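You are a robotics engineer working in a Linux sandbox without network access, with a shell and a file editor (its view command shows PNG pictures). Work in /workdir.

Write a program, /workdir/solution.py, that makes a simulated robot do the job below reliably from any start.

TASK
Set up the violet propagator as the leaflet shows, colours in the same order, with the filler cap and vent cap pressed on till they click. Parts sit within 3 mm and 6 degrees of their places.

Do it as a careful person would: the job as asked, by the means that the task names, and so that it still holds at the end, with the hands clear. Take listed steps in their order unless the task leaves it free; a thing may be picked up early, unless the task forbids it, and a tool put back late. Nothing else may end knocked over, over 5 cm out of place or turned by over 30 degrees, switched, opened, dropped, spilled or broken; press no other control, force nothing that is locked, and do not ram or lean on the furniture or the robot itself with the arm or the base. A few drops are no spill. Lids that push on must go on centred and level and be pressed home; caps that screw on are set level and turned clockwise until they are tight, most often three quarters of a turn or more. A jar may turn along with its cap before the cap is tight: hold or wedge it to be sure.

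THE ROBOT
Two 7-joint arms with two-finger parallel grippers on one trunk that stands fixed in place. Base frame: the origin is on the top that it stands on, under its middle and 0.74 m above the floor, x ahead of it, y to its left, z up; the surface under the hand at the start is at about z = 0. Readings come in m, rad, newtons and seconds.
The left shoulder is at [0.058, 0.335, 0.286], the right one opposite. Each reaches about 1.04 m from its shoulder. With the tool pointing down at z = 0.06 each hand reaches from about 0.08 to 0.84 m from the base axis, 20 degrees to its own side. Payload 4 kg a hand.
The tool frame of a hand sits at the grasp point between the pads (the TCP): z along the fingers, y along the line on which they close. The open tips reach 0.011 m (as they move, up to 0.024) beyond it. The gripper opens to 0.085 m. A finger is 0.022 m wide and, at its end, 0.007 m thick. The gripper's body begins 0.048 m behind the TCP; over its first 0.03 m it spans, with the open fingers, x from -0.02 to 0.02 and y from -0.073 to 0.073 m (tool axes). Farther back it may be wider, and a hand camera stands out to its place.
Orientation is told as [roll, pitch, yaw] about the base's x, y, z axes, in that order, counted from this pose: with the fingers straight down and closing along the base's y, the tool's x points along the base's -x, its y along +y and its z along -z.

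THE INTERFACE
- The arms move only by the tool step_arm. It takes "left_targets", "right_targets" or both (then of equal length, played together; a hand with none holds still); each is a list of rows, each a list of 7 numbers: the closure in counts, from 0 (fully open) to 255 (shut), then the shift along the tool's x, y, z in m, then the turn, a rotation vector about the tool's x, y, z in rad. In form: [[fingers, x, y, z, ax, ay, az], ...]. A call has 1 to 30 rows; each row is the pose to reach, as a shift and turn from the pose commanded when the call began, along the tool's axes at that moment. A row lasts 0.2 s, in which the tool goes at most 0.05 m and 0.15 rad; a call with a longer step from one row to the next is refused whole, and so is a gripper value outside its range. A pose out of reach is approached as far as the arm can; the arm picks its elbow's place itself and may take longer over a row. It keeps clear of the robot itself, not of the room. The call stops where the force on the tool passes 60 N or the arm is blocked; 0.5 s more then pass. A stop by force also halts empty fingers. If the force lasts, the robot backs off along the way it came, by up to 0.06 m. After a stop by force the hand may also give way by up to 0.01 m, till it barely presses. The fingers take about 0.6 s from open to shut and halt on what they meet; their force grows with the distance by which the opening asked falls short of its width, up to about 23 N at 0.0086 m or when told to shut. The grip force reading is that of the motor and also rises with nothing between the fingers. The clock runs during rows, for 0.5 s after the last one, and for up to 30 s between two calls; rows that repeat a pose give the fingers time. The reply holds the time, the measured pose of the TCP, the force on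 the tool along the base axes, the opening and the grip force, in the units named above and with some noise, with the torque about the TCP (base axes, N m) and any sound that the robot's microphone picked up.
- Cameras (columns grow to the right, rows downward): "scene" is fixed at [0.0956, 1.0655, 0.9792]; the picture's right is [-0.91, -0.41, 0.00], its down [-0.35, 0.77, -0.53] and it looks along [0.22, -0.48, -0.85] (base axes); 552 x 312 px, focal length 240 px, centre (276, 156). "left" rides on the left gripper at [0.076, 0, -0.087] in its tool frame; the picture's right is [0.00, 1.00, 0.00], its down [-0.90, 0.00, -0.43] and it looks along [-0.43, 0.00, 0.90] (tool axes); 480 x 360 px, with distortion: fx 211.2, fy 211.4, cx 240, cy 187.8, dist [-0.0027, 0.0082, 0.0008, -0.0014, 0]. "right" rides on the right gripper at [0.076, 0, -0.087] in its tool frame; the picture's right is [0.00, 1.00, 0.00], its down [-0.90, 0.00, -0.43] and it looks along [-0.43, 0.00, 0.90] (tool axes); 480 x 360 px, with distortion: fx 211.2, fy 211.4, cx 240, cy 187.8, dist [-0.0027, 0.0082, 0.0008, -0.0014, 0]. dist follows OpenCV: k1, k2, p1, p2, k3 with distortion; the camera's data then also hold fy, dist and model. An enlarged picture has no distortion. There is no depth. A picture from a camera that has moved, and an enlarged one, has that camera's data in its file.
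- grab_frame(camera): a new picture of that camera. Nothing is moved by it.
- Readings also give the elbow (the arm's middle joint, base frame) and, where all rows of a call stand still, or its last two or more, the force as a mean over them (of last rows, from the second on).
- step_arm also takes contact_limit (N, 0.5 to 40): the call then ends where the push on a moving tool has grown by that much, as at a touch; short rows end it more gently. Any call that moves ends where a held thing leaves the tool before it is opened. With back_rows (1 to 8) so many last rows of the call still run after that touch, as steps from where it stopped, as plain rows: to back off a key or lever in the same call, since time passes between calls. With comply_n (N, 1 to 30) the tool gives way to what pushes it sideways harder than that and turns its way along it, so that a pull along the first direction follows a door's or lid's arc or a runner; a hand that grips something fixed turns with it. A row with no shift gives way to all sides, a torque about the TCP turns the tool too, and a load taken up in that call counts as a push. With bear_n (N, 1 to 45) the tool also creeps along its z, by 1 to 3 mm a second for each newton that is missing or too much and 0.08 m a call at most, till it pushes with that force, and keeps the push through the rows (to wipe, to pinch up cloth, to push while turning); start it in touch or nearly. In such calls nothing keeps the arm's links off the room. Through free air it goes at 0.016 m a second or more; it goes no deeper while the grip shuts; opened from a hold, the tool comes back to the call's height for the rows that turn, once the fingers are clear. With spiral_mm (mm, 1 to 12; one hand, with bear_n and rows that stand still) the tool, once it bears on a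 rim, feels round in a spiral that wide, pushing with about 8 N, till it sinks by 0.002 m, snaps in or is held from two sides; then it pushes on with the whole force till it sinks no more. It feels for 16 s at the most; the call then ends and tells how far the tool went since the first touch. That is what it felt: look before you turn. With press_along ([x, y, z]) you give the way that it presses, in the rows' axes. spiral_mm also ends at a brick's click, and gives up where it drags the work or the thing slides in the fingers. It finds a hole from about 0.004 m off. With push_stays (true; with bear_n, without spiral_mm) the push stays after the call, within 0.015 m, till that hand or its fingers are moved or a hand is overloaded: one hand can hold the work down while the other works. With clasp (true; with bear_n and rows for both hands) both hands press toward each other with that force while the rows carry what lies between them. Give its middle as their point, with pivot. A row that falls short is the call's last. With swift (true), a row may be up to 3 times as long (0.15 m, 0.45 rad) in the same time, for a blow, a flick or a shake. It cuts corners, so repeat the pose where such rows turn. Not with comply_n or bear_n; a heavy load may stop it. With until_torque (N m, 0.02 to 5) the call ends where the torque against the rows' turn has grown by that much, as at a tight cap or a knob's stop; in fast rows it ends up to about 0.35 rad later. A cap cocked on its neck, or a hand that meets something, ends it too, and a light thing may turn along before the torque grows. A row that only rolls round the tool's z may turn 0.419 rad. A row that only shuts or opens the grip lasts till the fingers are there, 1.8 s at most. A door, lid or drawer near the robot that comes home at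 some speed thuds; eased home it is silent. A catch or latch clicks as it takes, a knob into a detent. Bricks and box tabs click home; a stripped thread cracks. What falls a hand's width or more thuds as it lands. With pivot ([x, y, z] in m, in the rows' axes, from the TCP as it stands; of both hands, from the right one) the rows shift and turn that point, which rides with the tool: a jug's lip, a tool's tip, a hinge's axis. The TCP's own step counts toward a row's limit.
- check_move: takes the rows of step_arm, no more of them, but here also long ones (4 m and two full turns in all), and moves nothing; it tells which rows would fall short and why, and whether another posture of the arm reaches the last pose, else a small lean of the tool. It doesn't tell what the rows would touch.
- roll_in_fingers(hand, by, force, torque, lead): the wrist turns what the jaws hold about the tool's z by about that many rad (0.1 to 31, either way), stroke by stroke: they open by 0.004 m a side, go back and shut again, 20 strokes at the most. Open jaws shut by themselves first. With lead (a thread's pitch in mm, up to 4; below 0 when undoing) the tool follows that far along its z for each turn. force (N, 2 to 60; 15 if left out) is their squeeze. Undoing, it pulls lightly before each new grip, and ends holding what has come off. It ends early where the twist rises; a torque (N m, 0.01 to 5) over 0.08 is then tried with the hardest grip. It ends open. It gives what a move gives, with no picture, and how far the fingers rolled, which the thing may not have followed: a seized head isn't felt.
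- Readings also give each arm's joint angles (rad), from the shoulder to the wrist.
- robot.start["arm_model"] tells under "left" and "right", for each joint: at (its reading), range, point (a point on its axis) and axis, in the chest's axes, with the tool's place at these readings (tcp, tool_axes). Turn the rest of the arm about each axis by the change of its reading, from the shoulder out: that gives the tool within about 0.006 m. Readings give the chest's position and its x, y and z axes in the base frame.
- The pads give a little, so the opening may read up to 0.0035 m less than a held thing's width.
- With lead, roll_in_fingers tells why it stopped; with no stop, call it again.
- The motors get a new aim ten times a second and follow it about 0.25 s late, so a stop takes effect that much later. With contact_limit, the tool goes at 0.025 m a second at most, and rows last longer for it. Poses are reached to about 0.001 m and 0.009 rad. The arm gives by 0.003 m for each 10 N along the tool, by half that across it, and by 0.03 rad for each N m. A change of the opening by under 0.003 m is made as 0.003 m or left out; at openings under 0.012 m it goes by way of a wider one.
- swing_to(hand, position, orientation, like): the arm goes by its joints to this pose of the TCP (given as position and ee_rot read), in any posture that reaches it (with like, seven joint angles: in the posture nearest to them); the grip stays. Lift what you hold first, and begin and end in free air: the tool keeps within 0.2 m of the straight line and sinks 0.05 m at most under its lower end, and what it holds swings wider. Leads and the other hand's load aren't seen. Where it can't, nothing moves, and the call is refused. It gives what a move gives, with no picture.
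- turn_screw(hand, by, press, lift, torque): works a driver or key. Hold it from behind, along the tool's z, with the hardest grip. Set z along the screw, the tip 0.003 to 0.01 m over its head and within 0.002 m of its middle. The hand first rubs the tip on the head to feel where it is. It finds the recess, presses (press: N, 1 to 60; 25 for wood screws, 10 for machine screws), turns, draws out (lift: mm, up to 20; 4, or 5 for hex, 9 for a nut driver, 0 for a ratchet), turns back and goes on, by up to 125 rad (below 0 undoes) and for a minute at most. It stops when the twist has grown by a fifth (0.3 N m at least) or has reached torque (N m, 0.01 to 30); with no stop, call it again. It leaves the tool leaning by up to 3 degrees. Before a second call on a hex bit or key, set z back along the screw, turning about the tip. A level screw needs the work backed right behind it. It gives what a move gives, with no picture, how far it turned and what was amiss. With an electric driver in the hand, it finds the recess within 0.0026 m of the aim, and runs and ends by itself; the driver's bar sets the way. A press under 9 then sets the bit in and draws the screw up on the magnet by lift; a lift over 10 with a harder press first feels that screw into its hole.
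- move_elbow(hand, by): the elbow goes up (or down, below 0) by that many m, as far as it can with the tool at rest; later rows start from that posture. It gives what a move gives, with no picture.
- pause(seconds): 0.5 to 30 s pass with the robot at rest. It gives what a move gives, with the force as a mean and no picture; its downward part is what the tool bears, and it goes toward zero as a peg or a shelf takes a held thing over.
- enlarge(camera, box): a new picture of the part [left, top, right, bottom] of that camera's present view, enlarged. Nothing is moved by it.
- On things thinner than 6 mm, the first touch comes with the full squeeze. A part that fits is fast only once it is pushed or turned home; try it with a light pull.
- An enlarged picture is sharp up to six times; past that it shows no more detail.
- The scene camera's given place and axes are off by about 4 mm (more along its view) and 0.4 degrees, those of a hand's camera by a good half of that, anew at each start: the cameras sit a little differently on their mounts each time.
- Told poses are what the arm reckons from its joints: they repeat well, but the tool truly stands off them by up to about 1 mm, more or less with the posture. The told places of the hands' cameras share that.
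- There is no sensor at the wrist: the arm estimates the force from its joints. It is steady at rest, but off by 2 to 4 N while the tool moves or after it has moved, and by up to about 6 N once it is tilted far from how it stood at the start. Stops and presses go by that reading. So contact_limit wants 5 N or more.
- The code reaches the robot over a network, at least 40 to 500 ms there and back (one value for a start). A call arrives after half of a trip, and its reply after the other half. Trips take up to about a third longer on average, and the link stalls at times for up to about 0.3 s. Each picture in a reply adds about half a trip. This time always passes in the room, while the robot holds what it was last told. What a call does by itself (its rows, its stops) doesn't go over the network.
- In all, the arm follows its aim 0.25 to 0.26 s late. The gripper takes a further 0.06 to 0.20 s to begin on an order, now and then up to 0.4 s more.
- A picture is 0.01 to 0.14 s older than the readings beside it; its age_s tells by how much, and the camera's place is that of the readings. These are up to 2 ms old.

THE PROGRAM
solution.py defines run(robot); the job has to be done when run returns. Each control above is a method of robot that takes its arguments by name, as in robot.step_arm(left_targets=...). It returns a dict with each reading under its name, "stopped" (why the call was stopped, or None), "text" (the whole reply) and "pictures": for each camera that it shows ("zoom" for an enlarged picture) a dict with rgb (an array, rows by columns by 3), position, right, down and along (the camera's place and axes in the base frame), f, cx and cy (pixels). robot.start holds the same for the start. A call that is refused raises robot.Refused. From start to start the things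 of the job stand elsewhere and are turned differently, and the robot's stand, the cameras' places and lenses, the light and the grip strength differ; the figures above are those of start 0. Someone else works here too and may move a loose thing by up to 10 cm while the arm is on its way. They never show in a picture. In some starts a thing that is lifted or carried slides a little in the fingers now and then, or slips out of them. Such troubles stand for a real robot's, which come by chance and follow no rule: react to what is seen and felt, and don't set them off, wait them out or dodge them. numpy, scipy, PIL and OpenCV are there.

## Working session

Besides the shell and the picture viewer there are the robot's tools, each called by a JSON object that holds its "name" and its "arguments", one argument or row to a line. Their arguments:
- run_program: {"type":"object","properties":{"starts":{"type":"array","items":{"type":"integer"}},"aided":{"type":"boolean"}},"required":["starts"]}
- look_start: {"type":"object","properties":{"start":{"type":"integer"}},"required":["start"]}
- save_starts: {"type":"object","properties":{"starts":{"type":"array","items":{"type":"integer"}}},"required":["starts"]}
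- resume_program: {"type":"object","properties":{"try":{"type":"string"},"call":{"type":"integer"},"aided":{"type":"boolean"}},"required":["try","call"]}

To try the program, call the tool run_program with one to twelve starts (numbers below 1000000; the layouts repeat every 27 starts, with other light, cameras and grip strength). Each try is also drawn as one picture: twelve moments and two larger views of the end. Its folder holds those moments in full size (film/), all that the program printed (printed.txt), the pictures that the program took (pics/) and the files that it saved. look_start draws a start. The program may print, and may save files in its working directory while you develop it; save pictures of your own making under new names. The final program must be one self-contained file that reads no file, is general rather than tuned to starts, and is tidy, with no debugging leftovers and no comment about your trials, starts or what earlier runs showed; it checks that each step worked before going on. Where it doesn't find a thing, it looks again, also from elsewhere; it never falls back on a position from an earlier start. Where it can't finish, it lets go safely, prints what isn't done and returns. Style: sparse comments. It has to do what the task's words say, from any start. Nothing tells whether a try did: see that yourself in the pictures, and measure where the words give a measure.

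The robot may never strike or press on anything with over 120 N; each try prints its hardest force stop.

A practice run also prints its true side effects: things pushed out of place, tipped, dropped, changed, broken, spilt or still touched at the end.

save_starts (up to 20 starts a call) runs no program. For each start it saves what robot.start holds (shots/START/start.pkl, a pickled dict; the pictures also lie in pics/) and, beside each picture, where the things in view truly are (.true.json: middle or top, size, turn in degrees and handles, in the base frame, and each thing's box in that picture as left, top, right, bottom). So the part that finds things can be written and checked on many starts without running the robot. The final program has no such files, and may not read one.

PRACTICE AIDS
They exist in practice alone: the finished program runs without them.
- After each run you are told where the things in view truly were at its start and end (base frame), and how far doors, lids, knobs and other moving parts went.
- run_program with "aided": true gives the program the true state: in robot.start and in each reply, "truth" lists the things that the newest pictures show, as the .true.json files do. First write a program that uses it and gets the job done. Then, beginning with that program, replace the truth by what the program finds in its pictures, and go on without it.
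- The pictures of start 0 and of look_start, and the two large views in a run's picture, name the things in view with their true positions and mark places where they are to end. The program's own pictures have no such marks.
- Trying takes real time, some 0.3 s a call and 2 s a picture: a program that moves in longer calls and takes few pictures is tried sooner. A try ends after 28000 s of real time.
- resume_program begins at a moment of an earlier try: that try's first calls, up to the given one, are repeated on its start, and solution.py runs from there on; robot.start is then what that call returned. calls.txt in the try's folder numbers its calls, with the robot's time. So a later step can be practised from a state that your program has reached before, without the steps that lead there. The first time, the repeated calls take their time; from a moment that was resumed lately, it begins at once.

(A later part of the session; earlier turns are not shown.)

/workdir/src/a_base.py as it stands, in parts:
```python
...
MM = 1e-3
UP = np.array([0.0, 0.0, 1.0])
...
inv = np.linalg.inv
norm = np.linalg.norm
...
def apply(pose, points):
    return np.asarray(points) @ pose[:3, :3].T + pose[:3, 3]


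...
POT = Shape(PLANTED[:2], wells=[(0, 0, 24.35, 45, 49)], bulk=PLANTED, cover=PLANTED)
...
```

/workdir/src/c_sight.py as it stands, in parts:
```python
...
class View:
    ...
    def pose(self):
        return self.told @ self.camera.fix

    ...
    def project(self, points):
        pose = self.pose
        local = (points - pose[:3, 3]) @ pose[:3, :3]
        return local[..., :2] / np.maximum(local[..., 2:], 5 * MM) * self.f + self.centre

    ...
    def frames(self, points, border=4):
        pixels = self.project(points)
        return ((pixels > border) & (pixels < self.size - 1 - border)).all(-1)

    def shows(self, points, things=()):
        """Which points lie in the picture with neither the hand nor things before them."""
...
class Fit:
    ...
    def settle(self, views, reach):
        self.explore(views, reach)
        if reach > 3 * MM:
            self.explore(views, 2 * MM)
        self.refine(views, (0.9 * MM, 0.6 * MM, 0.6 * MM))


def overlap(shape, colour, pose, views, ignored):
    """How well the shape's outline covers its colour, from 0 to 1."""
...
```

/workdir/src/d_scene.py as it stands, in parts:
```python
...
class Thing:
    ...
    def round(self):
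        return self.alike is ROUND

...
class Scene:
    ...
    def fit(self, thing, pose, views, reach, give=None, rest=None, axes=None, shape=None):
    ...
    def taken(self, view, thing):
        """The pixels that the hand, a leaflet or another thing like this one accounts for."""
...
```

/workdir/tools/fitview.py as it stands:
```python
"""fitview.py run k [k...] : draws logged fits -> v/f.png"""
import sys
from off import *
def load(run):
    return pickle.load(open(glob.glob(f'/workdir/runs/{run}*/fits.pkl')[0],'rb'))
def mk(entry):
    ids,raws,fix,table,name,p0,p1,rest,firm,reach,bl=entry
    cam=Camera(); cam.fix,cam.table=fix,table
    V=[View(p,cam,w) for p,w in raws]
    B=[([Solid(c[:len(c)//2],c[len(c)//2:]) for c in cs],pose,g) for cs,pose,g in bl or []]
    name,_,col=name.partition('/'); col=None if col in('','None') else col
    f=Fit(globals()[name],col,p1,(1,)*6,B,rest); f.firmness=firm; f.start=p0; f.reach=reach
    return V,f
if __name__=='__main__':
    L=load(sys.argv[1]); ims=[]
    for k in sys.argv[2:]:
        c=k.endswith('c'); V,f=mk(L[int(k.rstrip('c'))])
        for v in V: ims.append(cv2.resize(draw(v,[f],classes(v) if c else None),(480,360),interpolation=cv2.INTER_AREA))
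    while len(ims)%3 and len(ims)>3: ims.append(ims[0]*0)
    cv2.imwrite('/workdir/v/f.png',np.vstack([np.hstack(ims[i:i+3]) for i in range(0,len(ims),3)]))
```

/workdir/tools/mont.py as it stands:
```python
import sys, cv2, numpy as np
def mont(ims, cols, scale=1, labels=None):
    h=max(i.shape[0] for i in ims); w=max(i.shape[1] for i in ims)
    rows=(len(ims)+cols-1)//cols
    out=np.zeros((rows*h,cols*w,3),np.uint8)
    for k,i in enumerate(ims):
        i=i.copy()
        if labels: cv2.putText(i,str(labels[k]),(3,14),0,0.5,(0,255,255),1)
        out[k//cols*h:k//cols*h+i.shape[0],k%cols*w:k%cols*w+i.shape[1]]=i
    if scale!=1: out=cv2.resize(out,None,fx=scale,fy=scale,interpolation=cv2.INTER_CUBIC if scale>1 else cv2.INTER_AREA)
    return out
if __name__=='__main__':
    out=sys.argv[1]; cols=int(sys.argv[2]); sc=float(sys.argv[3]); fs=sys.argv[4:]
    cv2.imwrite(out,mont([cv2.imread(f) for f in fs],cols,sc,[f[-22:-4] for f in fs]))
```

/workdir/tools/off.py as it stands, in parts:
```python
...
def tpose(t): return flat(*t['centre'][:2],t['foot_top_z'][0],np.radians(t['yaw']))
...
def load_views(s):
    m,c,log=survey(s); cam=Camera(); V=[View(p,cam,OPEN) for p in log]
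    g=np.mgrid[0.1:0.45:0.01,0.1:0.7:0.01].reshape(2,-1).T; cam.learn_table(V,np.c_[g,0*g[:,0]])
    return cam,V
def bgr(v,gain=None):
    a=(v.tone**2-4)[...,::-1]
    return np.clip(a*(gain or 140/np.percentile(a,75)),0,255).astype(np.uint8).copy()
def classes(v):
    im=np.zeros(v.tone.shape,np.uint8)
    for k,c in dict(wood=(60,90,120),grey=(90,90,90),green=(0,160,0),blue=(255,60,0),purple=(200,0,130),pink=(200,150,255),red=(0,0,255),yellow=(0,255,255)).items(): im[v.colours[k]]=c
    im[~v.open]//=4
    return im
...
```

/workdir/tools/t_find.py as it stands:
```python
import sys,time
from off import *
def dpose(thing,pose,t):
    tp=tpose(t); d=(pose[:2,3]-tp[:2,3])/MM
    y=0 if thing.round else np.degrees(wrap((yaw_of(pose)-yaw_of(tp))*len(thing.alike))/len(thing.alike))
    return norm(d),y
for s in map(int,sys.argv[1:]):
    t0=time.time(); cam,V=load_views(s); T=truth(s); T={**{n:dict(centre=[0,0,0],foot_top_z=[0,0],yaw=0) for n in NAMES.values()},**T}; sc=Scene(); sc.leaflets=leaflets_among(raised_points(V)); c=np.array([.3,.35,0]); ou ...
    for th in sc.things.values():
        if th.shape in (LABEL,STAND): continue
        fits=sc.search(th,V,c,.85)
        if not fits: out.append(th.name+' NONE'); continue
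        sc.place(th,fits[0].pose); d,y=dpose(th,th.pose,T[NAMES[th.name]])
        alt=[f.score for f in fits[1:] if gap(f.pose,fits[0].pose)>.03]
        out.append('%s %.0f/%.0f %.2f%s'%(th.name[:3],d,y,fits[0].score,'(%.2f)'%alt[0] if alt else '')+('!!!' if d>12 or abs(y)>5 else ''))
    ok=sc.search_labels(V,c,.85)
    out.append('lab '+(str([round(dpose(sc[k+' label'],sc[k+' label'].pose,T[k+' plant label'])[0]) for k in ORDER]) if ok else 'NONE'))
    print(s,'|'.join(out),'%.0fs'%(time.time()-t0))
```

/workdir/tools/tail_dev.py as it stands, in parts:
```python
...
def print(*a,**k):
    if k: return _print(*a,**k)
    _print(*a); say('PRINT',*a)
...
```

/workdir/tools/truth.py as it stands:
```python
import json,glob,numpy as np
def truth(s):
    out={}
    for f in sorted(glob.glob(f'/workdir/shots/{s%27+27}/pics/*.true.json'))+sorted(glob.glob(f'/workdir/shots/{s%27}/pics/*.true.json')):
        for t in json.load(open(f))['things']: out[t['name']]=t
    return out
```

View /workdir/v/f.png

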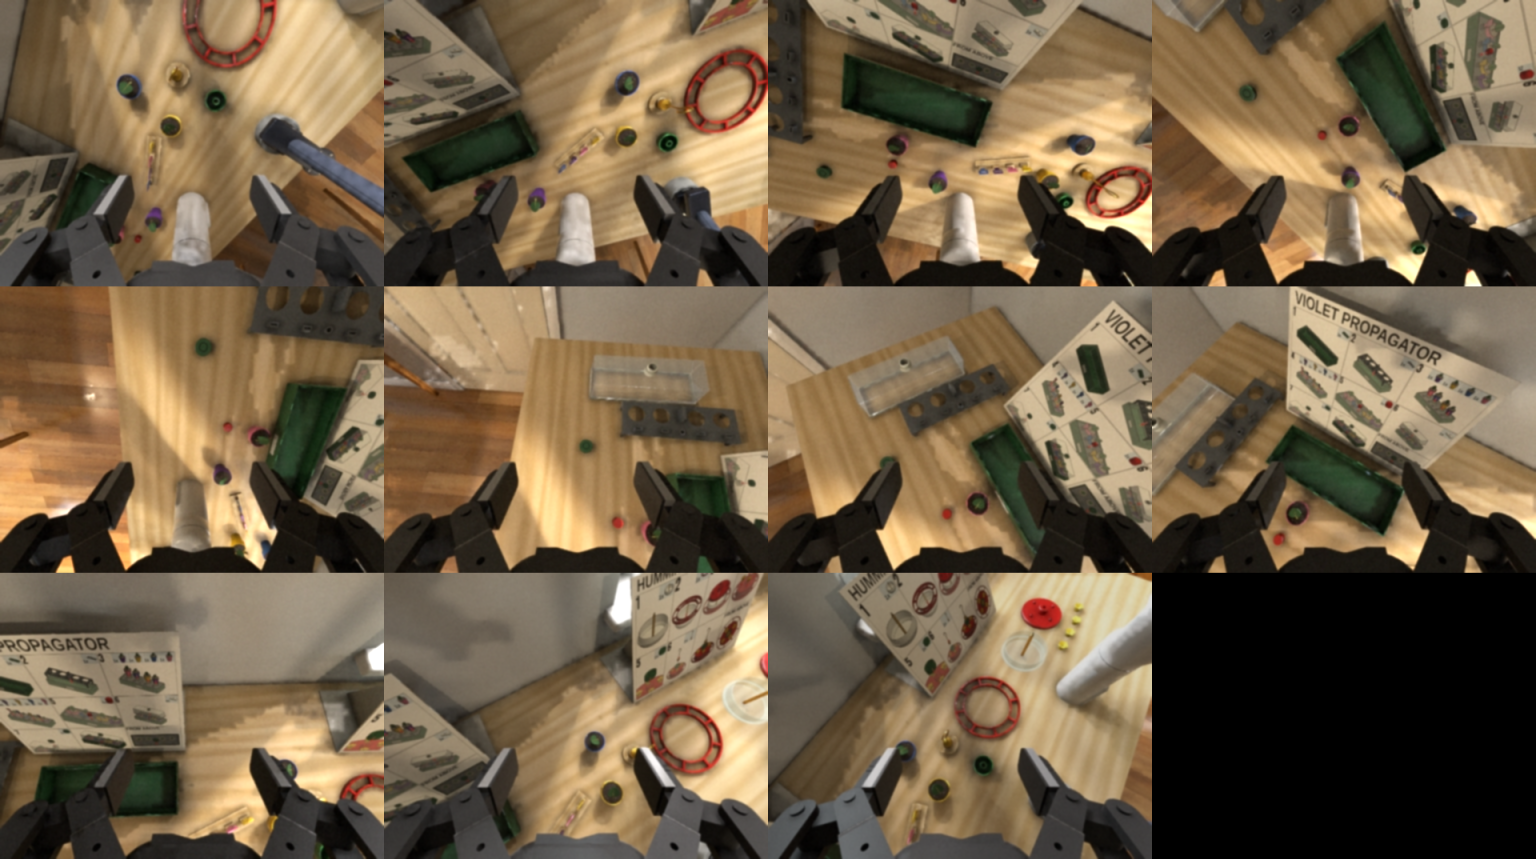

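```bash
cd /workdir/tools; ls -d ../runs/*/survey.pkl | sed 's/.*start//; s/\/.*//' | sort -n | uniq | tr '\n' ' '; echo; (python3 t_find.py 115 116 117 118 119 121 0 1 2 3 > /tmp/a.txt &  python3 t_find.py 4 5 6 7 9 12 16 21 23 24 25 > /tmp/b.txt; wait); cat /tmp/a.txt /tmp/b.txt
```

```text
0 3 4 5 6 7 9 12 16 21 23 24 25 115 116 117 118 119 121 
115 tro 2/0 0.40(0.07)|hol 2/-0 0.39(0.00)|pin 3/0 0.20(0.00)|blu 3/0 0.23(0.00)|yel 3/0 0.22(0.02)|pur 3/0 0.19(0.00)|fil 3/0 0.31(0.04)|dom 6/-0 0.34|ven 2/0 0.63(0.09)|lab [2, 2, 2, 2] 41s
116 tro 5/-1 0.30(0.01)|hol 3/0 0.39(0.04)|pin 6/0 0.16(0.01)|blu 5/0 0.24(0.00)|yel 5/0 0.14(0.01)|pur 5/0 0.14(0.00)|fil 4/0 0.41|dom 5/0 0.30|ven 5/0 0.37(0.12)|lab [5, 5, 5, 5] 40s
117 tro 1/-0 0.23|hol 3/-1 0.18(0.04)|pin 2/0 0.14(0.01)|blu 3/0 0.09|yel 2/0 0.08(0.03)|pur 2/0 0.13(0.00)|fil 1/0 0.47(0.03)|dom 5/-0 0.25|ven 3/0 0.22(0.06)|lab [3, 158, 3, 3] 32s
118 tro 2/-0 0.28(0.02)|hol 2/-0 0.29(0.02)|pin 1/0 0.09(0.03)|blu 3/0 0.08|yel 605/0 0.01(0.01)!!!|pur 1/0 0.15(0.00)|fil 1/0 0.41(0.07)|dom 4/-2 0.21|ven 2/0 0.46(0.08)|lab [2, 1, 2, 1] 38s
119 tro 1/-0 0.19(0.13)|hol 3/-0 0.23(0.03)|pin 1/0 0.12(0.00)|blu 2/0 0.07(0.00)|yel 2/0 0.10(0.03)|pur 1/0 0.07(0.00)|fil 4/0 0.29(0.02)|dom 4/-0 0.38|ven 1/0 0.25(0.09)|lab [1, 1, 2, 1] 40s
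121 tro 1/-1 0.35(0.04)|hol 1/-0 0.34(0.00)|pin 2/0 0.21(0.00)|blu 1/0 0.23(0.00)|yel 1/0 0.04(0.01)|pur 1/0 0.18(0.00)|fil 1/0 0.53(0.01)|dom 3/-0 0.35|ven 1/0 0.41(0.10)|lab [3, 1, 3, 1] 33s
0 tro 2/-0 0.30|hol 2/0 0.18(0.01)|pin 1/0 0.13(0.02)|blu 3/0 0.17(0.00)|yel 1/0 0.15(0.03)|pur 1/0 0.24(0.00)|fil 1/0 0.39(0.01)|dom 5/1 0.25|ven 2/0 0.21(0.07)|lab [1, 1, 0, 2] 43s
4 tro 2/0 0.26|hol 4/-0 0.23(0.00)|pin 2/0 0.21(0.00)|blu 3/0 0.12(0.00)|yel 2/0 0.10(0.01)|pur 2/0 0.32(0.00)|fil 4/0 0.40(0.04)|dom 5/-2 0.13|ven 1/0 0.40(0.11)|lab [1, 2, 2, 2] 37s
5 tro 3/-1 0.28|hol 4/0 0.31(0.02)|pin 3/0 0.15(0.03)|blu 4/0 0.15(0.01)|yel 4/0 0.18(0.01)|pur 2/0 0.30(0.00)|fil 3/0 0.50(0.03)|dom 8/-0 0.38|ven 4/0 0.49(0.09)|lab [5, 5, 4, 5] 36s
6 tro 4/0 0.20(0.01)|hol 2/0 0.26(0.01)|pin 2/0 0.13(0.01)|blu 4/0 0.14(0.00)|yel 3/0 0.03(0.01)|pur 3/0 0.14(0.00)|fil 3/0 0.38(0.02)|dom 3/-1 0.21|ven 5/0 0.44(0.19)|lab [7, 9, 6, 7] 40s
7 tro 3/1 0.35(0.04)|hol 2/-0 0.34(0.01)|pin 3/0 0.20(0.01)|blu 4/0 0.16(0.00)|yel 2/0 0.16(0.04)|pur 4/0 0.22(0.00)|fil 3/0 0.21(0.03)|dom 2/0 0.29|ven 3/0 0.43(0.05)|lab [2, 1, 2, 3] 38s
9 tro 4/0 0.17(0.01)|hol 4/-0 0.11(0.00)|pin 3/0 0.12(0.01)|blu 3/0 0.08(0.00)|yel 2/0 0.05(0.02)|pur 4/0 0.13(0.00)|fil 6/0 0.08(0.02)|dom 7/1 0.10|ven 7/0 0.16(0.12)|lab [3, 3, 3, 4] 37s
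12 tro 4/-0 0.30(0.01)|hol 3/-0 0.38(0.01)|pin 5/0 0.23(0.01)|blu 5/0 0.23(0.00)|yel 7/0 0.22(0.01)|pur 6/0 0.33(0.00)|fil 4/0 0.42|dom 5/-0 0.35|ven 4/0 0.30(0.20)|lab [231, 266, 246, 223] 30s
16 tro 1/-1 0.59(0.04)|hol 1/0 0.38(0.02)|pin 0/0 0.36(0.01)|blu 1/0 0.37(0.01)|yel 1/0 0.23(0.03)|pur 1/0 0.42(0.00)|fil 0/0 0.57(0.01)|dom 3/-0 0.52|ven 1/0 0.49(0.06)|lab [1, 1, 2, 3] 37s
21 tro 6/0 0.28|hol 4/-0 0.24(0.01)|pin 7/0 0.26(0.01)|blu 5/0 0.21(0.00)|yel 4/0 0.06(0.01)|pur 5/0 0.12(0.00)|fil 5/0 0.24(0.00)|dom 5/0 0.25|ven 2/0 0.29(0.21)|lab [3, 160, 4, 2] 29s
23 tro 2/0 0.37(0.03)|hol 2/0 0.31(0.00)|pin 1/0 0.25(0.00)|blu 0/0 0.28(0.01)|yel 1/0 0.26(0.02)|pur 2/0 0.19(0.00)|fil 1/0 0.35(0.00)|dom 2/-0 0.40|ven 1/0 0.39(0.08)|lab [2, 2, 3, 3] 25s
24 tro 2/0 0.27(0.02)|hol 3/0 0.34(0.01)|pin 1/0 0.23(0.00)|blu 2/0 0.05(0.00)|yel 3/0 0.13(0.01)|pur 2/0 0.12(0.00)|fil 654/0 0.39(0.05)!!!|dom 6/0 0.33|ven 2/0 0.31(0.09)|lab [1, 3, 1, 4] 23s
25 tro 0/-0 0.41(0.04)|hol 1/0 0.40(0.01)|pin 1/0 0.33(0.00)|blu 2/0 0.31(0.00)|yel 1/0 0.10(0.00)|pur 1/0 0.27(0.00)|fil 1/0 0.30(0.04)|dom 1/-1 0.41|ven 1/0 0.50(0.08)|lab [1, 0, 1, 1] 24sTraceback (most recent call last):
  File "/workdir/tools/t_find.py", line 8, in <module>
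    t0=time.time(); cam,V=load_views(s); T=truth(s); T={**{n:dict(centre=[0,0,0],foot_top_z=[0,0],yaw=0) for n in NAMES.values()},**T}; sc=Scene(); sc.leaflets=leaflets_among(raised_points(V)); c=np.array([.3,.35,0]); out=[]
                          ~~~~~~~~~~^^^
  File "/workdir/tools/off.py", line 11, in load_views
    m,c,log=survey(s); cam=Camera(); V=[View(p,cam,OPEN) for p in log]
            ~~~~~~^^^
  File "/workdir/tools/off.py", line 9, in survey
    def survey(s): return pickle.load(open(glob.glob(f'/workdir/runs/*_start{s}/survey.pkl')[-1],'rb'))
                                           ~~~~~~~~~~~~~~~~~~~~~~~~~~~~~~~~~~~~~~~~~~~~~~~~~^^^^
IndexError: list index out of range
```

```bash
cd /workdir/tools; python3 - <<'P'
from off import *
cam,V=load_views(118)
T=truth(118); p=tpose(T['yellow pot'])
ims=[]
for v in V:
    u=v.project(p[:3,3]+UP*.03)
    if v.frames(p[:3,3][None])[0]:
        for im in (bgr(v),classes(v)):
            ims.append(cv2.resize(cv2.getRectSubPix(im,(80,80),tuple(map(float,u))),(240,240),interpolation=cv2.INTER_NEAREST))
cv2.imwrite('/workdir/v/f.png',mont(ims,6))
sc=Scene(); th=sc['yellow pot']; skip=[sc.taken(v,th) for v in V]
print(overlap(POT,'yellow',p,V,skip),[round(overlap(POT,'yellow',p,[v],[s]),2) for v,s in zip(V,skip)])
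f=sc.fit(th,p,V,6*MM); print(f.support,f.share,f.score,f.pose[:3,3])
print(cam.table)
P
```

```text
0.10201149425287356 [np.float64(0.02), np.float64(0.25), np.float64(0.15), np.float64(0.0), np.float64(0.0), 0.0, 0.0, 0.0, np.float64(0.0), np.float64(0.0), np.float64(0.01)]
0.7327586206896551 0.25775978407557354 0.19975165630647718 [2.46416498e-01 1.24724002e-01 1.21070441e-04]
[4.7733536 4.546773  4.17995  ]
```

View /workdir/v/f.png

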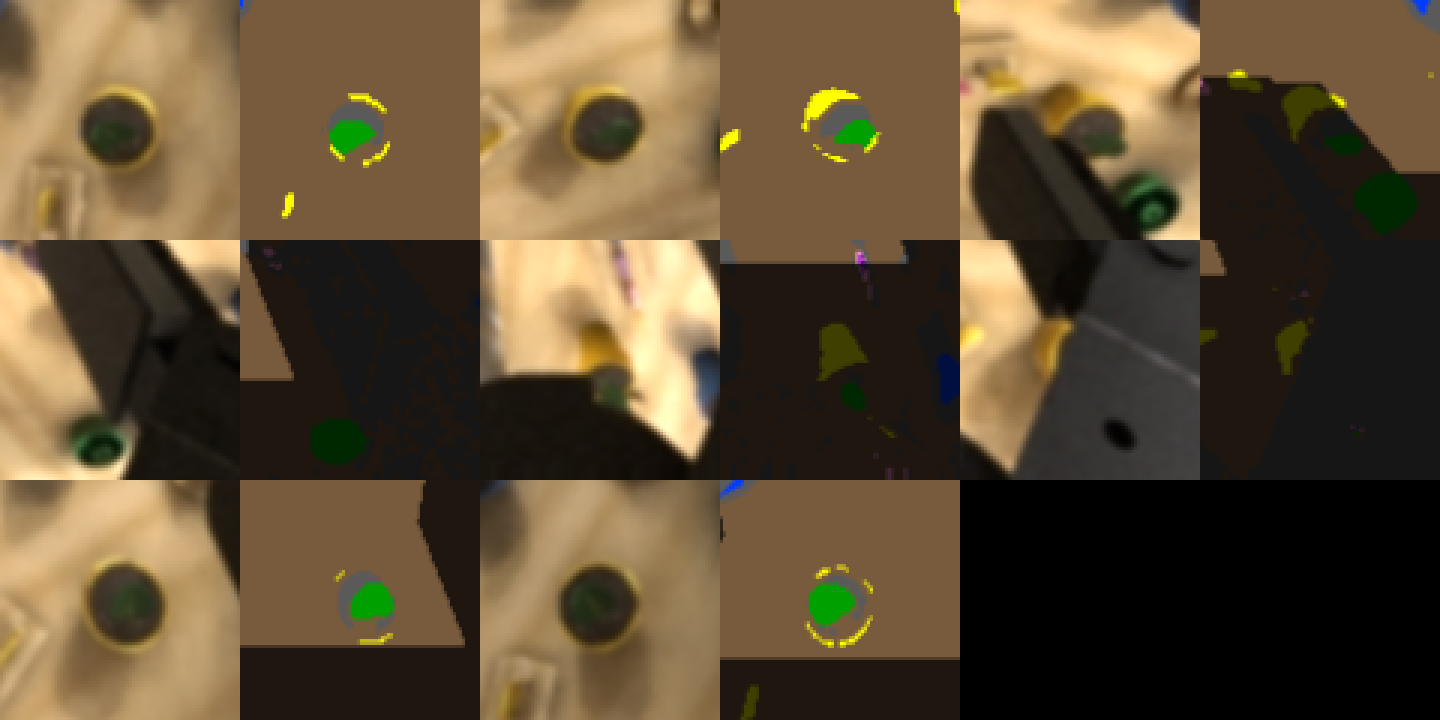

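```bash
cd /workdir; grep -l "left the tool" runs/*/log.txt; for f in $(grep -l "left the tool" runs/*/log.txt); do echo == $f; grep -B3 -A1 -E "left the tool" $f | grep -v "fit#" | cut -c1-190; done; head -5 runs/021_start119/calls.txt; grep -n "GRIP" runs/0{17,21}*/log.txt | awk -F'[][]' '{split($2,a,","); if (a[1]^2+a[2]^2+a[3]^2>9) print}' | cut -c1-120
```

```text
runs/017_start3/log.txt
runs/021_start117/log.txt
runs/021_start118/log.txt
runs/021_start119/log.txt
== runs/017_start3/log.txt
 418  508.7     l step_arm {'contact_limit': 6} moved [0.8,1.8,-2.6] z 149.7 F [-0.1,2.9,2.6] w 21.2 TOUCH4
 418  508.7   LEFT 9.6 of 12.2 vent cap
 419  509.8     l step_arm {} moved [0.6,-0.1,2.3] z 152.0 F [1.9,1.,0.1] w 0.0 stopped in row 1 (left hand): the held thing left the tool; the commanded pose is now the measured one
 419  509.8 PRINT the left arm was stopped: stopped in row 1 (left hand): the held thing left the tool; the commanded pose is now the measured one
 421  515.0     l swing_to {} moved [-27.7,29.4,-175.8] z 136.8 F [0.3,3.,5.8] w 0.0 stopped (left hand): the force on the tool passed its limit at 89 N (the readings are from after the stop
--
    ~~~~~~~~~^^^^^^^^^^^^^^^^^^^^^^^^^^^^^^^^^^^^^^^^
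  File "solution.py", line 368, in step
    raise Trouble(f"the {self.name} arm was stopped: {self.stopped}")
<run_path>.Trouble: the left arm was stopped: stopped in row 1 (left hand): the held thing left the tool; the commanded pose is now the measured one

== runs/021_start117/log.txt
 142  278.3     l step_arm {'contact_limit': 8} moved [-0.7,0.3,-21.3] z 60.4 F [0.1,3.,1.5] w 71.9 
 144  282.4    STOP step_arm [472.,341.6,60.9] [471.6,341.3,95.1] w 11.7
 145  282.4 PRINT the left arm stopped in row 5 (left hand): the held thing left the tool; the commanded pose is now the measured one
== runs/021_start118/log.txt
  55  122.0   GRIP holder [0.5,0.2,-0.4] [-0.,0.,-0.3]
  55  122.0 STATE after take holder
  55  124.5    STOP step_arm [306.6,851.9,103.7] [306.4,851.6,134.5] w 0.0
  56  124.5 PRINT the left arm stopped in row 2 (left hand): the held thing left the tool; the commanded pose is now the measured one
== runs/021_start119/log.txt
  54  121.9   GRIP holder [0.2,0.1,1.3] [0.6,-1.2,0.1]
  54  121.9 STATE after take holder
  54  124.0    STOP swing_to [283.4,847.2,104.4] [283.5,847.1,104.1] w 0.0
  55  124.0 PRINT the left arm stopped (left hand): the held thing left the tool; the commanded pose is now the measured one
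--
 265  396.6   GRIP purple pot [-0.4,0.4,0.5] [0.2,-0.9,-0.7]
 265  396.6 STATE after take purple pot
 266  400.6    STOP swing_to [450.,163.8,153.6] [473.1,277.2,154.7] w 0.0
 267  400.6 PRINT the left arm stopped (left hand): the held thing left the tool; the commanded pose is now the measured one
--
         ~~~~~^^^^^^^^^^^^^^^
  File "solution.py", line 368, in call
    raise Trouble(f"the {self.name} arm {self.stopped}")
<run_path>.Trouble: the left arm stopped (left hand): the held thing left the tool; the commanded pose is now the measured one

1 6.6 s swing_to
2 10.0 s swing_to
3 13.4 s swing_to
4 21.1 s swing_to
5 21.1 s enlarge
runs/021_start117/log.txt:174: 221  402.7   GRIP pink label [5.,-0.,-2.4] [-0.1,-9.2,1.4]
runs/021_start121/log.txt:85: 142  266.5   GRIP yellow pot [-1.1,0.,5.1] [-0.3,-0.4,1.3]
runs/021_start121/log.txt:179: 221  373.4   GRIP pink label [4.3,0.2,-1.4] [-0.5,-9.,0.1]
runs/021_start121/log.txt:358: 337  518.6   GRIP blue label [2.5,0.,3.1] [0.2,-2.7,0.2]
runs/021_start121/log.txt:362: 342  523.8   GRIP blue label [-2.,-0.1,6.1] [-0.5,5.8,0.7]
```

```bash
cd /workdir; grep -E "trough|LEFT.*(holder|dome)|GRIP dome|calib" runs/021_start115/log.txt | sed -E 's/ +/ /g' | cut -d' ' -f2,4- | cut -c1-130; python3 -c "
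import sys; sys.path.insert(0,'tools')
from truth import truth
print(truth(115)['water trough'])"
```

```text
40 calib#0 [-0.6,-2.1,0.8] [-3.1,-3.,-0.8] sup 0.82
42 fit#1 trough sup 0.80 col 0.98 at [444.,560.5,-0.2] 89.4 chg [1.7,0.9,-0.7][-0.2,0.1,0.1] 
62 fit#8 trough sup 0.50 col 1.00 at [435.2,560.3,-0.2] -90.6 chg [0.3,-8.8,-0.][-0.2,0.1,-0.] 
62 fit#9 trough sup 0.54 col 1.00 at [435.4,560.,-0.1] 89.5 chg [0.4,0.5,-0.1][0.,-0.,-0.3] 
62 fit#10 trough sup 0.50 col 1.00 at [435.2,560.3,-0.2] 89.4 chg [0.3,0.2,-0.2][0.1,-0.,-0.1] 
67 fit#13 trough sup 0.61 col 1.00 at [437.4,560.7,-0.6] -90.6 chg [-0.4,2.2,-0.4][0.4,-0.,-0.] 
67 fit#14 trough sup 0.62 col 0.99 at [437.4,559.9,0.] 89.4 chg [0.1,-0.1,0.][-0.2,-0.,0.] 
67 fit#15 trough sup 0.61 col 1.00 at [437.4,560.7,-0.6] 89.4 chg [0.8,0.,-0.6][-0.1,0.,0.] 
67 fit#16 trough sup 0.56 col 1.00 at [437.2,560.7,-0.4] -90.6 chg [0.,-0.2,0.2][-0.3,0.,0.] 
70 fit#19 trough sup 0.51 col 0.97 at [437.1,560.5,-0.3] -90.6 chg [0.2,-0.1,0.1][-0.1,-0.,-0.1] 
71 LEFT 35.8 of 50.9 holder
77 fit#22 trough sup 0.65 col 1.00 at [436.8,560.4,-0.1] -90.6 chg [0.1,-0.3,0.2][-0.6,-0.,-0.] 
77 fit#23 trough sup 0.64 col 1.00 at [436.9,560.1,-0.1] 89.3 chg [-1.3,1.,-0.1][0.1,-0.,-0.] 
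77 fit#24 trough sup 0.65 col 1.00 at [436.8,560.4,-0.1] 89.4 chg [0.3,0.1,0.][0.5,0.,0.1] 
77 fit#25 trough sup 0.65 col 1.00 at [437.2,560.4,-0.4] -90.7 chg [-0.1,0.4,-0.3][0.5,0.,-0.1] 
80 fit#28 trough sup 0.41 col 0.98 at [435.9,560.4,-0.2] -90.6 chg [0.,-1.4,0.2][0.1,0.,0.1] 
81 LEFT 36.2 of 51.5 holder
87 fit#31 trough sup 0.65 col 1.00 at [437.2,560.2,-0.3] -90.6 chg [0.2,1.3,-0.1][-0.,-0.,0.] 
87 fit#32 trough sup 0.66 col 1.00 at [437.2,560.1,-0.1] 89.3 chg [0.6,0.8,-0.1][-0.,0.,-0.] 
87 fit#33 trough sup 0.65 col 1.00 at [437.2,560.2,-0.3] 89.4 chg [0.1,0.,-0.2][0.1,0.,0.1] 
87 fit#34 trough sup 0.65 col 1.00 at [437.2,560.2,-0.3] -90.6 chg [0.,0.,0.][-0.,0.,0.] 
90 fit#37 trough sup 0.52 col 0.97 at [437.2,560.4,-0.2] -90.6 chg [-0.2,0.,0.][0.,-0.,-0.] 
91 LEFT 35.2 of 51.2 holder
97 fit#40 trough sup 0.64 col 1.00 at [437.1,560.4,0.1] -90.6 chg [0.,-0.2,0.4][-0.6,-0.,-0.] 
97 fit#41 trough sup 0.64 col 1.00 at [437.2,560.2,-0.1] 89.3 chg [0.5,1.7,-0.1][0.1,0.,0.1] 
97 fit#42 trough sup 0.64 col 1.00 at [437.1,560.4,0.1] 89.4 chg [0.2,0.1,0.2][0.6,0.,0.] 
97 fit#43 trough sup 0.58 col 1.00 at [436.9,560.4,-0.3] -90.6 chg [0.,-0.1,-0.4][0.7,0.,0.] 
100 fit#46 trough sup 0.67 col 0.98 at [437.3,560.6,-0.1] -90.6 chg [-0.2,0.4,0.2][-0.,0.,0.] 
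101 LEFT 39.8 of 51.1 holder
107 fit#49 trough sup 0.63 col 1.00 at [437.3,560.4,-0.1] -90.5 chg [0.2,-0.,-0.][-0.2,0.,0.1] 
107 fit#50 trough sup 0.63 col 1.00 at [437.3,560.3,-0.1] 89.5 chg [0.5,2.4,-0.1][-0.1,0.,0.3] 
107 fit#51 trough sup 0.63 col 1.00 at [437.3,560.4,-0.1] 89.5 chg [0.1,0.,0.][0.2,-0.,-0.1] 
107 fit#52 trough sup 0.64 col 1.00 at [437.4,560.4,-0.1] -90.5 chg [-0.,0.1,-0.1][0.1,-0.,-0.] 
110 fit#55 trough sup 0.67 col 0.98 at [436.7,560.3,-0.1] -90.6 chg [0.1,-0.6,0.][0.,-0.,-0.] 
111 LEFT 36.2 of 51.2 holder
117 fit#58 trough sup 0.64 col 1.00 at [437.6,560.4,-0.4] -90.5 chg [-0.1,0.8,-0.3][0.3,0.,0.] 
117 fit#59 trough sup 0.65 col 1.00 at [437.6,560.1,-0.1] 89.5 chg [0.4,-0.1,-0.1][-0.2,0.,-0.2] 
117 fit#60 trough sup 0.64 col 1.00 at [437.6,560.4,-0.4] 89.5 chg [0.2,0.,-0.3][0.,-0.,-0.1] 
117 fit#61 trough sup 0.61 col 1.00 at [437.5,560.4,-0.3] -90.5 chg [-0.,-0.1,0.1][-0.1,-0.,-0.] 
120 fit#64 trough sup 0.66 col 0.98 at [436.6,560.3,-0.2] -90.5 chg [0.,-0.9,0.][-0.1,0.,0.] 
123 fit#67 trough sup 0.67 col 0.98 at [437.,560.4,-0.1] -90.6 chg [-0.,0.3,0.1][0.,-0.,-0.] 
124 LEFT 35.1 of 51.2 holder
130 fit#70 trough sup 0.62 col 1.00 at [437.4,560.4,-0.4] -90.6 chg [-0.1,0.4,-0.3][-0.,-0.,-0.] 
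130 fit#71 trough sup 0.64 col 0.99 at [437.5,559.8,-0.] 89.5 chg [0.1,-0.3,-0.][-0.1,0.,0.] 
130 fit#72 trough sup 0.62 col 1.00 at [437.4,560.4,-0.4] 89.4 chg [0.7,0.1,-0.4][0.2,0.,-0.1] 
130 fit#73 trough sup 0.61 col 1.00 at [437.4,560.4,-0.4] -90.6 chg [0.,0.,-0.][0.,0.,-0.] 
133 fit#76 trough sup 0.70 col 0.98 at [437.1,560.4,-0.3] -90.6 chg [0.,-0.3,0.1][0.1,0.,0.] 
134 LEFT 35.6 of 51.0 holder
140 fit#79 trough sup 0.65 col 1.00 at [437.8,560.5,-0.5] -90.6 chg [-0.1,0.7,-0.2][0.4,0.,-0.1] 
140 fit#80 trough sup 0.69 col 0.99 at [439.3,560.3,-0.] 89.4 chg [0.5,-1.4,-0.][0.2,-0.,-0.1] 
140 fit#81 trough sup 0.65 col 1.00 at [437.8,560.5,-0.5] 89.4 chg [0.1,1.6,-0.5][-0.7,-0.,-0.] 
140 fit#82 trough sup 0.62 col 1.00 at [437.6,560.6,-0.3] -90.7 chg [-0.1,-0.2,0.3][-0.4,-0.,-0.] 
143 fit#85 trough sup 0.72 col 0.98 at [437.4,560.6,-0.3] -90.6 chg [-0.,-0.2,0.][-0.,0.,0.1] 
146 fit#88 trough sup 0.69 col 0.97 at [437.3,560.5,-0.2] -90.6 chg [0.1,-0.,0.][-0.1,0.,0.1] 
147 LEFT 35.9 of 48.1 holder
153 fit#91 trough sup 0.64 col 1.00 at [437.6,560.6,-0.5] -90.6 chg [-0.1,0.3,-0.2][0.3,-0.,-0.1] 
153 fit#92 trough sup 0.66 col 1.00 at [439.5,560.5,-0.1] 89.4 chg [0.6,-0.2,-0.1][0.2,-0.,-0.2] 
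153 fit#93 trough sup 0.64 col 1.00 at [437.6,560.6,-0.5] 89.4 chg [0.,1.8,-0.4][-0.5,0.,-0.] 
153 fit#94 trough sup 0.65 col 1.00 at [437.5,560.6,-0.3] -90.6 chg [-0.,-0.1,0.2][-0.3,0.,0.] 
156 fit#97 trough sup 0.71 col 0.98 at [436.9,560.6,-0.2] -90.6 chg [0.,-0.7,0.1][-0.1,-0.,0.] 
157 LEFT 28.5 of 51.3 holder
163 fit#100 trough sup 0.57 col 1.00 at [437.7,560.,0.] -90.4 chg [0.5,0.8,0.2][-0.4,0.,0.2] 
163 fit#101 trough sup 0.70 col 1.00 at [438.4,560.1,-0.1] 89.5 chg [0.7,-0.6,-0.1][0.3,-0.,-0.1] 
163 fit#102 trough sup 0.57 col 1.00 at [437.7,560.,0.] 89.6 chg [-0.,0.7,0.1][0.,-0.,0.1] 
163 fit#103 trough sup 0.55 col 1.00 at [437.7,560.1,-0.2] -90.4 chg [-0.1,0.,-0.2][0.3,-0.,-0.] 
166 fit#106 trough sup 0.54 col 0.99 at [436.6,560.2,-0.2] -90.4 chg [-0.1,-1.1,-0.1][0.1,-0.,-0.] 
169 fit#109 trough sup 0.45 col 0.98 at [437.5,560.3,-0.1] -90.4 chg [-0.1,0.9,0.1][-0.,0.,-0.] 
170 LEFT 35.7 of 48.0 holder
176 fit#112 trough sup 0.58 col 1.00 at [437.6,560.1,-0.] -90.4 chg [0.2,0.1,0.1][-0.2,0.,0.1] 
176 fit#113 trough sup 0.67 col 1.00 at [438.,560.3,-0.1] 89.4 chg [0.7,0.3,-0.1][0.2,0.,-0.2] 
176 fit#114 trough sup 0.57 col 1.00 at [437.6,560.1,-0.1] 89.6 chg [-0.3,0.4,-0.][-0.1,-0.1,0.2] 
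176 fit#115 trough sup 0.53 col 1.00 at [437.6,560.1,-0.2] -90.4 chg [-0.,-0.,-0.1][0.2,-0.,0.] 
179 fit#118 trough sup 0.67 col 0.98 at [436.7,560.5,-0.2] -90.4 chg [-0.3,-0.9,-0.][0.1,-0.,-0.1] 
182 fit#121 trough sup 0.56 col 0.98 at [437.3,560.1,-0.2] -90.4 chg [0.3,0.6,-0.1][-0.,0.,0.] 
183 LEFT 35.8 of 48.1 holder
189 fit#124 trough sup 0.57 col 1.00 at [437.9,560.3,-0.2] -90.5 chg [-0.2,0.6,0.1][-0.2,0.,-0.] 
189 fit#125 trough sup 0.64 col 1.00 at [438.4,560.1,-0.1] 89.6 chg [0.4,-0.1,-0.1][0.2,0.,0.2] 
189 fit#126 trough sup 0.57 col 1.00 at [437.9,560.3,-0.2] 89.5 chg [0.2,0.5,-0.1][-0.,-0.,-0.1] 
189 fit#127 trough sup 0.55 col 1.00 at [437.9,560.3,-0.3] -90.5 chg [-0.,0.,-0.1][0.2,-0.,-0.] 
192 fit#130 trough sup 0.63 col 0.98 at [436.8,560.3,-0.2] -90.4 chg [0.,-1.1,0.1][0.1,0.,0.1] 
193 LEFT 35.9 of 50.9 holder
199 fit#133 trough sup 0.64 col 1.00 at [437.9,560.3,-0.2] -90.4 chg [-0.1,1.1,0.][-0.2,0.,-0.] 
199 fit#134 trough sup 0.63 col 1.00 at [438.1,560.3,-0.1] 89.5 chg [0.6,-0.3,-0.1][0.2,0.,-0.] 
199 fit#135 trough sup 0.64 col 1.00 at [437.9,560.3,-0.2] 89.6 chg [0.1,0.1,-0.1][-0.1,-0.,0.] 
199 fit#136 trough sup 0.64 col 1.00 at [438.,560.4,-0.2] -90.4 chg [-0.,0.,-0.][0.1,-0.,0.] 
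202 fit#139 trough sup 0.47 col 0.97 at [437.2,560.3,-0.2] -90.4 chg [0.1,-0.8,-0.][0.,-0.,0.] 
204 LEFT 0.6 of 51.1 holder
444 GRIP dome [0.3,0.4,-0.6] [0.1,-0.5,-0.1]
450 GRIP dome [0.,-0.,-0.] [-0.,-0.,0.]
450 fit#273 trough sup 0.72 col 1.00 at [440.6,560.2,-0.6] -90.3 chg [-0.1,0.9,-0.3][0.,-0.2,-0.1] 
450 fit#274 trough sup 0.77 col 1.00 at [440.5,560.,-0.5] -90.3 chg [0.1,-0.,0.][-0.1,0.2,-0.] 
453 LEFT 7.4 of 12.9 dome
459 GRIP dome [-0.3,0.,-0.1] [-0.2,-2.4,-0.1]
459 fit#277 trough sup 0.68 col 1.00 at [440.2,559.7,-0.3] -90.3 chg [0.3,-0.4,0.3][0.2,0.1,-0.] 
459 fit#278 trough sup 0.60 col 1.00 at [440.,559.8,-0.2] -90.3 chg [-0.1,-0.1,0.1][-0.2,-0.1,-0.] 
466 LEFT 6.4 of 13.5 dome
472 GRIP dome [-0.2,0.,-0.1] [-0.1,-2.3,-0.1]
472 fit#281 trough sup 0.70 col 1.00 at [440.3,560.3,-0.5] -90.3 chg [-0.5,0.3,-0.3][0.1,-0.2,0.] 
472 fit#282 trough sup 0.77 col 1.00 at [440.2,560.2,-0.5] -90.3 chg [0.1,-0.1,-0.][-0.1,0.1,-0.] 
475 LEFT 9.1 of 12.3 dome
481 GRIP dome [-0.,-0.,-0.1] [0.,-0.5,-0.]
481 fit#285 trough sup 0.75 col 1.00 at [440.5,560.1,-0.4] -90.3 chg [0.1,0.3,0.1][0.1,-0.2,0.] 
481 fit#286 trough sup 0.81 col 1.00 at [440.4,559.9,-0.4] -90.3 chg [0.2,-0.1,-0.][-0.1,0.2,-0.] 
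484 LEFT 1.3 of 13.0 dome
504 fit#294 trough sup 0.68 col 1.00 at [440.7,556.6,-0.] -90.4 chg [3.3,0.3,0.4][-0.1,0.,-0.1] 
{'name': 'water trough', 'centre': [0.444, 0.561, 0.024], 'size': [0.336, 0.12, 0.048], 'yaw': -91.0, 'tilt': 0, 'foot_top_z': [0.0, 0.048], 'box': [212, 121, 310, 202]}
```

```bash
cd /workdir/tools; python3 - <<'P'
from pic import *
L=load('021_start115')
ims=[]
def im_of(k,j):
    rgb=np.asarray(L[k][1][j][0]['rgb'],np.float32)[...,::-1]
    a=np.clip((rgb/np.percentile(rgb,90))**.6*255,0,255).astype(np.uint8)
    return cv2.resize(a,(640,480))
print([len(L[k][1]) for k in (1,8,13,273)])
ims=[im_of(1,0),im_of(8,0),im_of(8,1),im_of(273,1)]
cv2.imwrite('/workdir/v/f.png',mont(ims,2))
P
```

```text
[1, 4, 4, 4]
```

View /workdir/v/f.png

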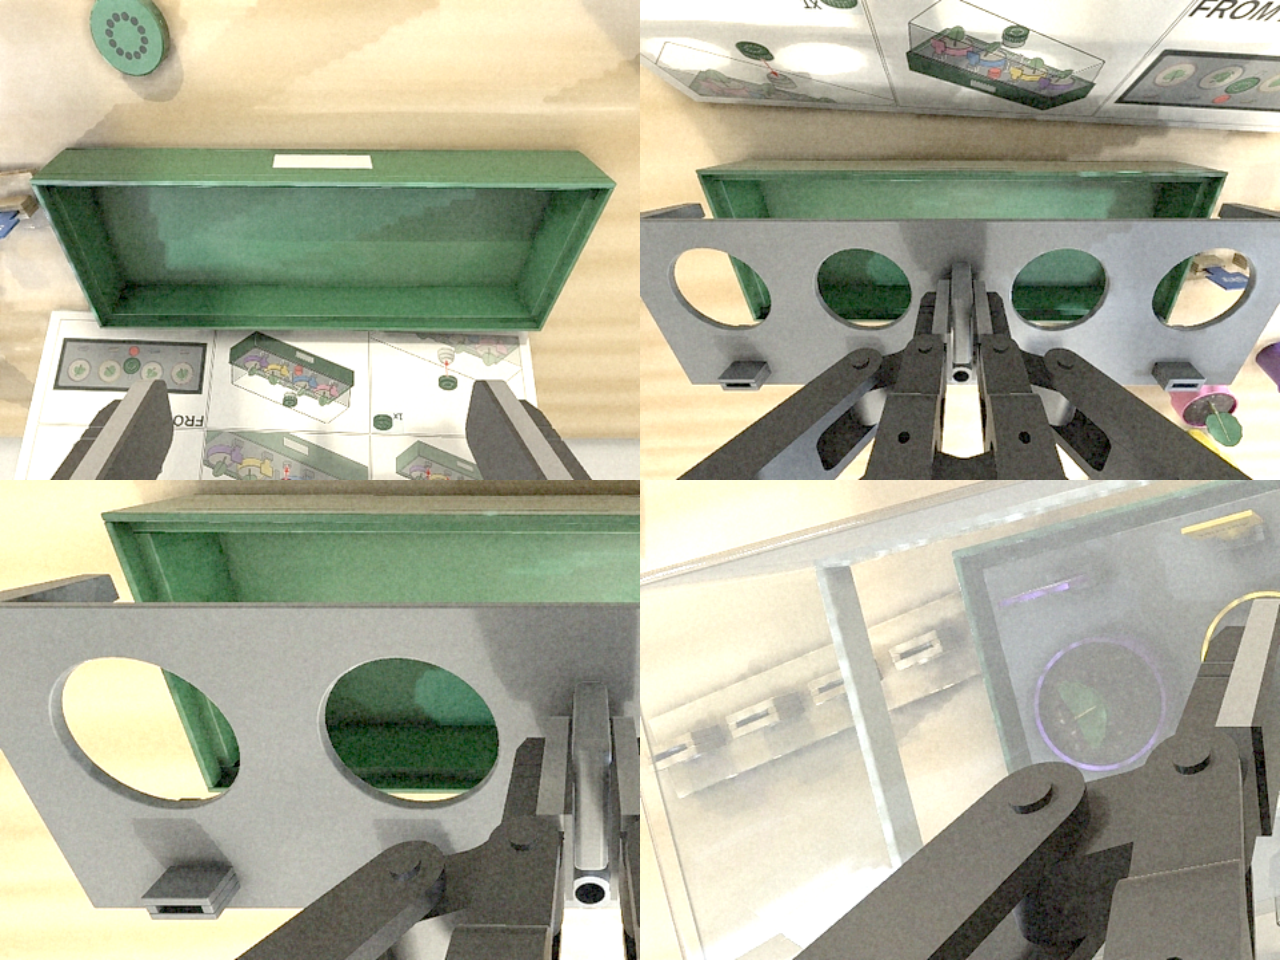

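```bash
cd /workdir/tools; cat > /tmp/ledge.py <<'P'
import sys; sys.path.insert(0,'/workdir/tools')
from fitview import *
runs=['021_start115','021_start116','021_start117','021_start118','021_start119','021_start121']
data=[]
for r in runs:
    L=load(r); V,f=mk(L[1]); f.colour=None; f.pose=f.start; f.settle(V,5*MM); data.append((V[0],f))
    print(r,round(f.support,2),np.round(apply(inv(f.pose),V[0].eye)/MM),round(V[0].f))
# profile: slope strength for lines at (y,z) along x on the wall that faces the camera, and (x,z) on the ends
def prof(v,f,pts_of,vals):
    g=np.linalg.norm(np.stack([cv2.Sobel(v.tone,cv2.CV_32F,1,0),cv2.Sobel(v.tone,cv2.CV_32F,0,1)],-1).reshape(*v.tone.shape[:2],-1),axis=2)
    out=[]
    for a in vals:
        p=apply(f.pose,pts_of(a)*MM); p=p[v.shows(p)]
        out.append(cv2.remap(g,v.project(p).astype(np.float32)[None],None,cv2.INTER_LINEAR).mean() if len(p)>3 else 0)
    return np.array(out)
def peaks(vals,o): return [(float(round(vals[i],1)),float(round(o[i],1))) for i in range(1,len(o)-1) if o[i]>o[i-1] and o[i]>=o[i+1] and o[i]>1.15*np.median(o)]
for v,f in data:
    e=apply(inv(f.pose),v.eye); s=-np.sign(e[1]); t=np.linspace(-1,1,80)
    vals=np.arange(10,64,.2); o=prof(v,f,lambda y:np.c_[t*140,0*t+s*y,0*t+40],vals); print('long y@z40',peaks(vals,o))
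    vals=np.arange(120,172,.2)
    for sx in (-1,1):
        o=prof(v,f,lambda x:np.c_[0*t+sx*x,t*35,0*t+40],vals); print('  end x@z40',peaks(vals,o))
P
python3 /tmp/ledge.py
```

```text
021_start115 0.8 [ -3. 170. 275.] 317
021_start116 0.68 [  -5. -170.  274.] 314
021_start117 0.67 [  14. -173.  276.] 324
021_start118 0.64 [  -1. -170.  278.] 321
021_start119 0.79 [  10. -167.  271.] 312
021_start121 0.77 [   1. -171.  276.] 321
long y@z40 [(18.0, 2.700000047683716), (22.8, 1.899999976158142), (49.4, 2.0), (53.4, 4.900000095367432), (58.8, 2.0999999046325684)]
  end x@z40 [(135.0, 2.700000047683716), (143.2, 2.0999999046325684), (159.2, 2.4000000953674316), (162.4, 2.5999999046325684), (171.2, 16.899999618530273)]
  end x@z40 [(135.6, 1.899999976158142), (138.4, 2.0), (142.0, 2.299999952316284), (159.4, 2.299999952316284), (162.2, 2.9000000953674316)]
long y@z40 [(23.0, 6.900000095367432), (52.2, 10.300000190734863), (58.0, 11.5)]
  end x@z40 [(139.2, 2.700000047683716), (160.4, 8.5), (165.8, 7.900000095367432), (171.4, 19.399999618530273)]
  end x@z40 [(135.4, 2.200000047683716), (140.0, 1.899999976158142), (142.2, 2.0), (162.0, 3.9000000953674316), (166.6, 3.5999999046325684), (171.6, 5.800000190734863)]
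long y@z40 [(21.0, 2.9000000953674316), (53.8, 2.0999999046325684)]
  end x@z40 [(136.2, 2.200000047683716), (160.0, 7.400000095367432), (165.4, 5.800000190734863), (171.6, 13.699999809265137)]
  end x@z40 [(138.6, 1.899999976158142), (145.4, 1.7999999523162842), (159.4, 3.5999999046325684), (162.6, 3.200000047683716), (170.4, 7.300000190734863)]
long y@z40 [(23.0, 6.599999904632568), (51.6, 6.099999904632568), (57.8, 7.300000190734863)]
  end x@z40 [(138.6, 2.5), (143.6, 1.7999999523162842), (160.2, 2.4000000953674316), (164.4, 2.5)]
  end x@z40 [(135.4, 2.799999952316284), (140.0, 2.9000000953674316), (143.2, 2.5), (159.4, 2.200000047683716), (162.4, 3.5), (166.8, 2.0999999046325684)]
long y@z40 [(11.2, 3.4000000953674316), (18.0, 3.5999999046325684), (22.0, 4.300000190734863), (51.2, 5.0), (57.0, 6.0)]
  end x@z40 [(134.8, 2.5), (138.4, 2.299999952316284), (142.4, 2.200000047683716), (159.2, 2.700000047683716), (162.2, 2.700000047683716), (171.2, 6.900000095367432)]
  end x@z40 [(136.2, 2.299999952316284), (140.8, 2.0), (143.6, 2.0), (158.8, 2.0999999046325684), (161.6, 4.300000190734863), (166.0, 3.5), (171.2, 14.800000190734863)]
long y@z40 [(22.6, 6.199999809265137), (50.4, 2.700000047683716), (51.0, 2.5999999046325684), (53.4, 2.5999999046325684), (57.0, 2.5999999046325684)]
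  end x@z40 [(137.4, 2.9000000953674316), (160.2, 10.399999618530273), (165.6, 10.5), (171.4, 20.600000381469727)]
  end x@z40 [(136.2, 2.5999999046325684), (143.4, 2.0999999046325684), (162.0, 3.5), (166.8, 2.4000000953674316)]
```

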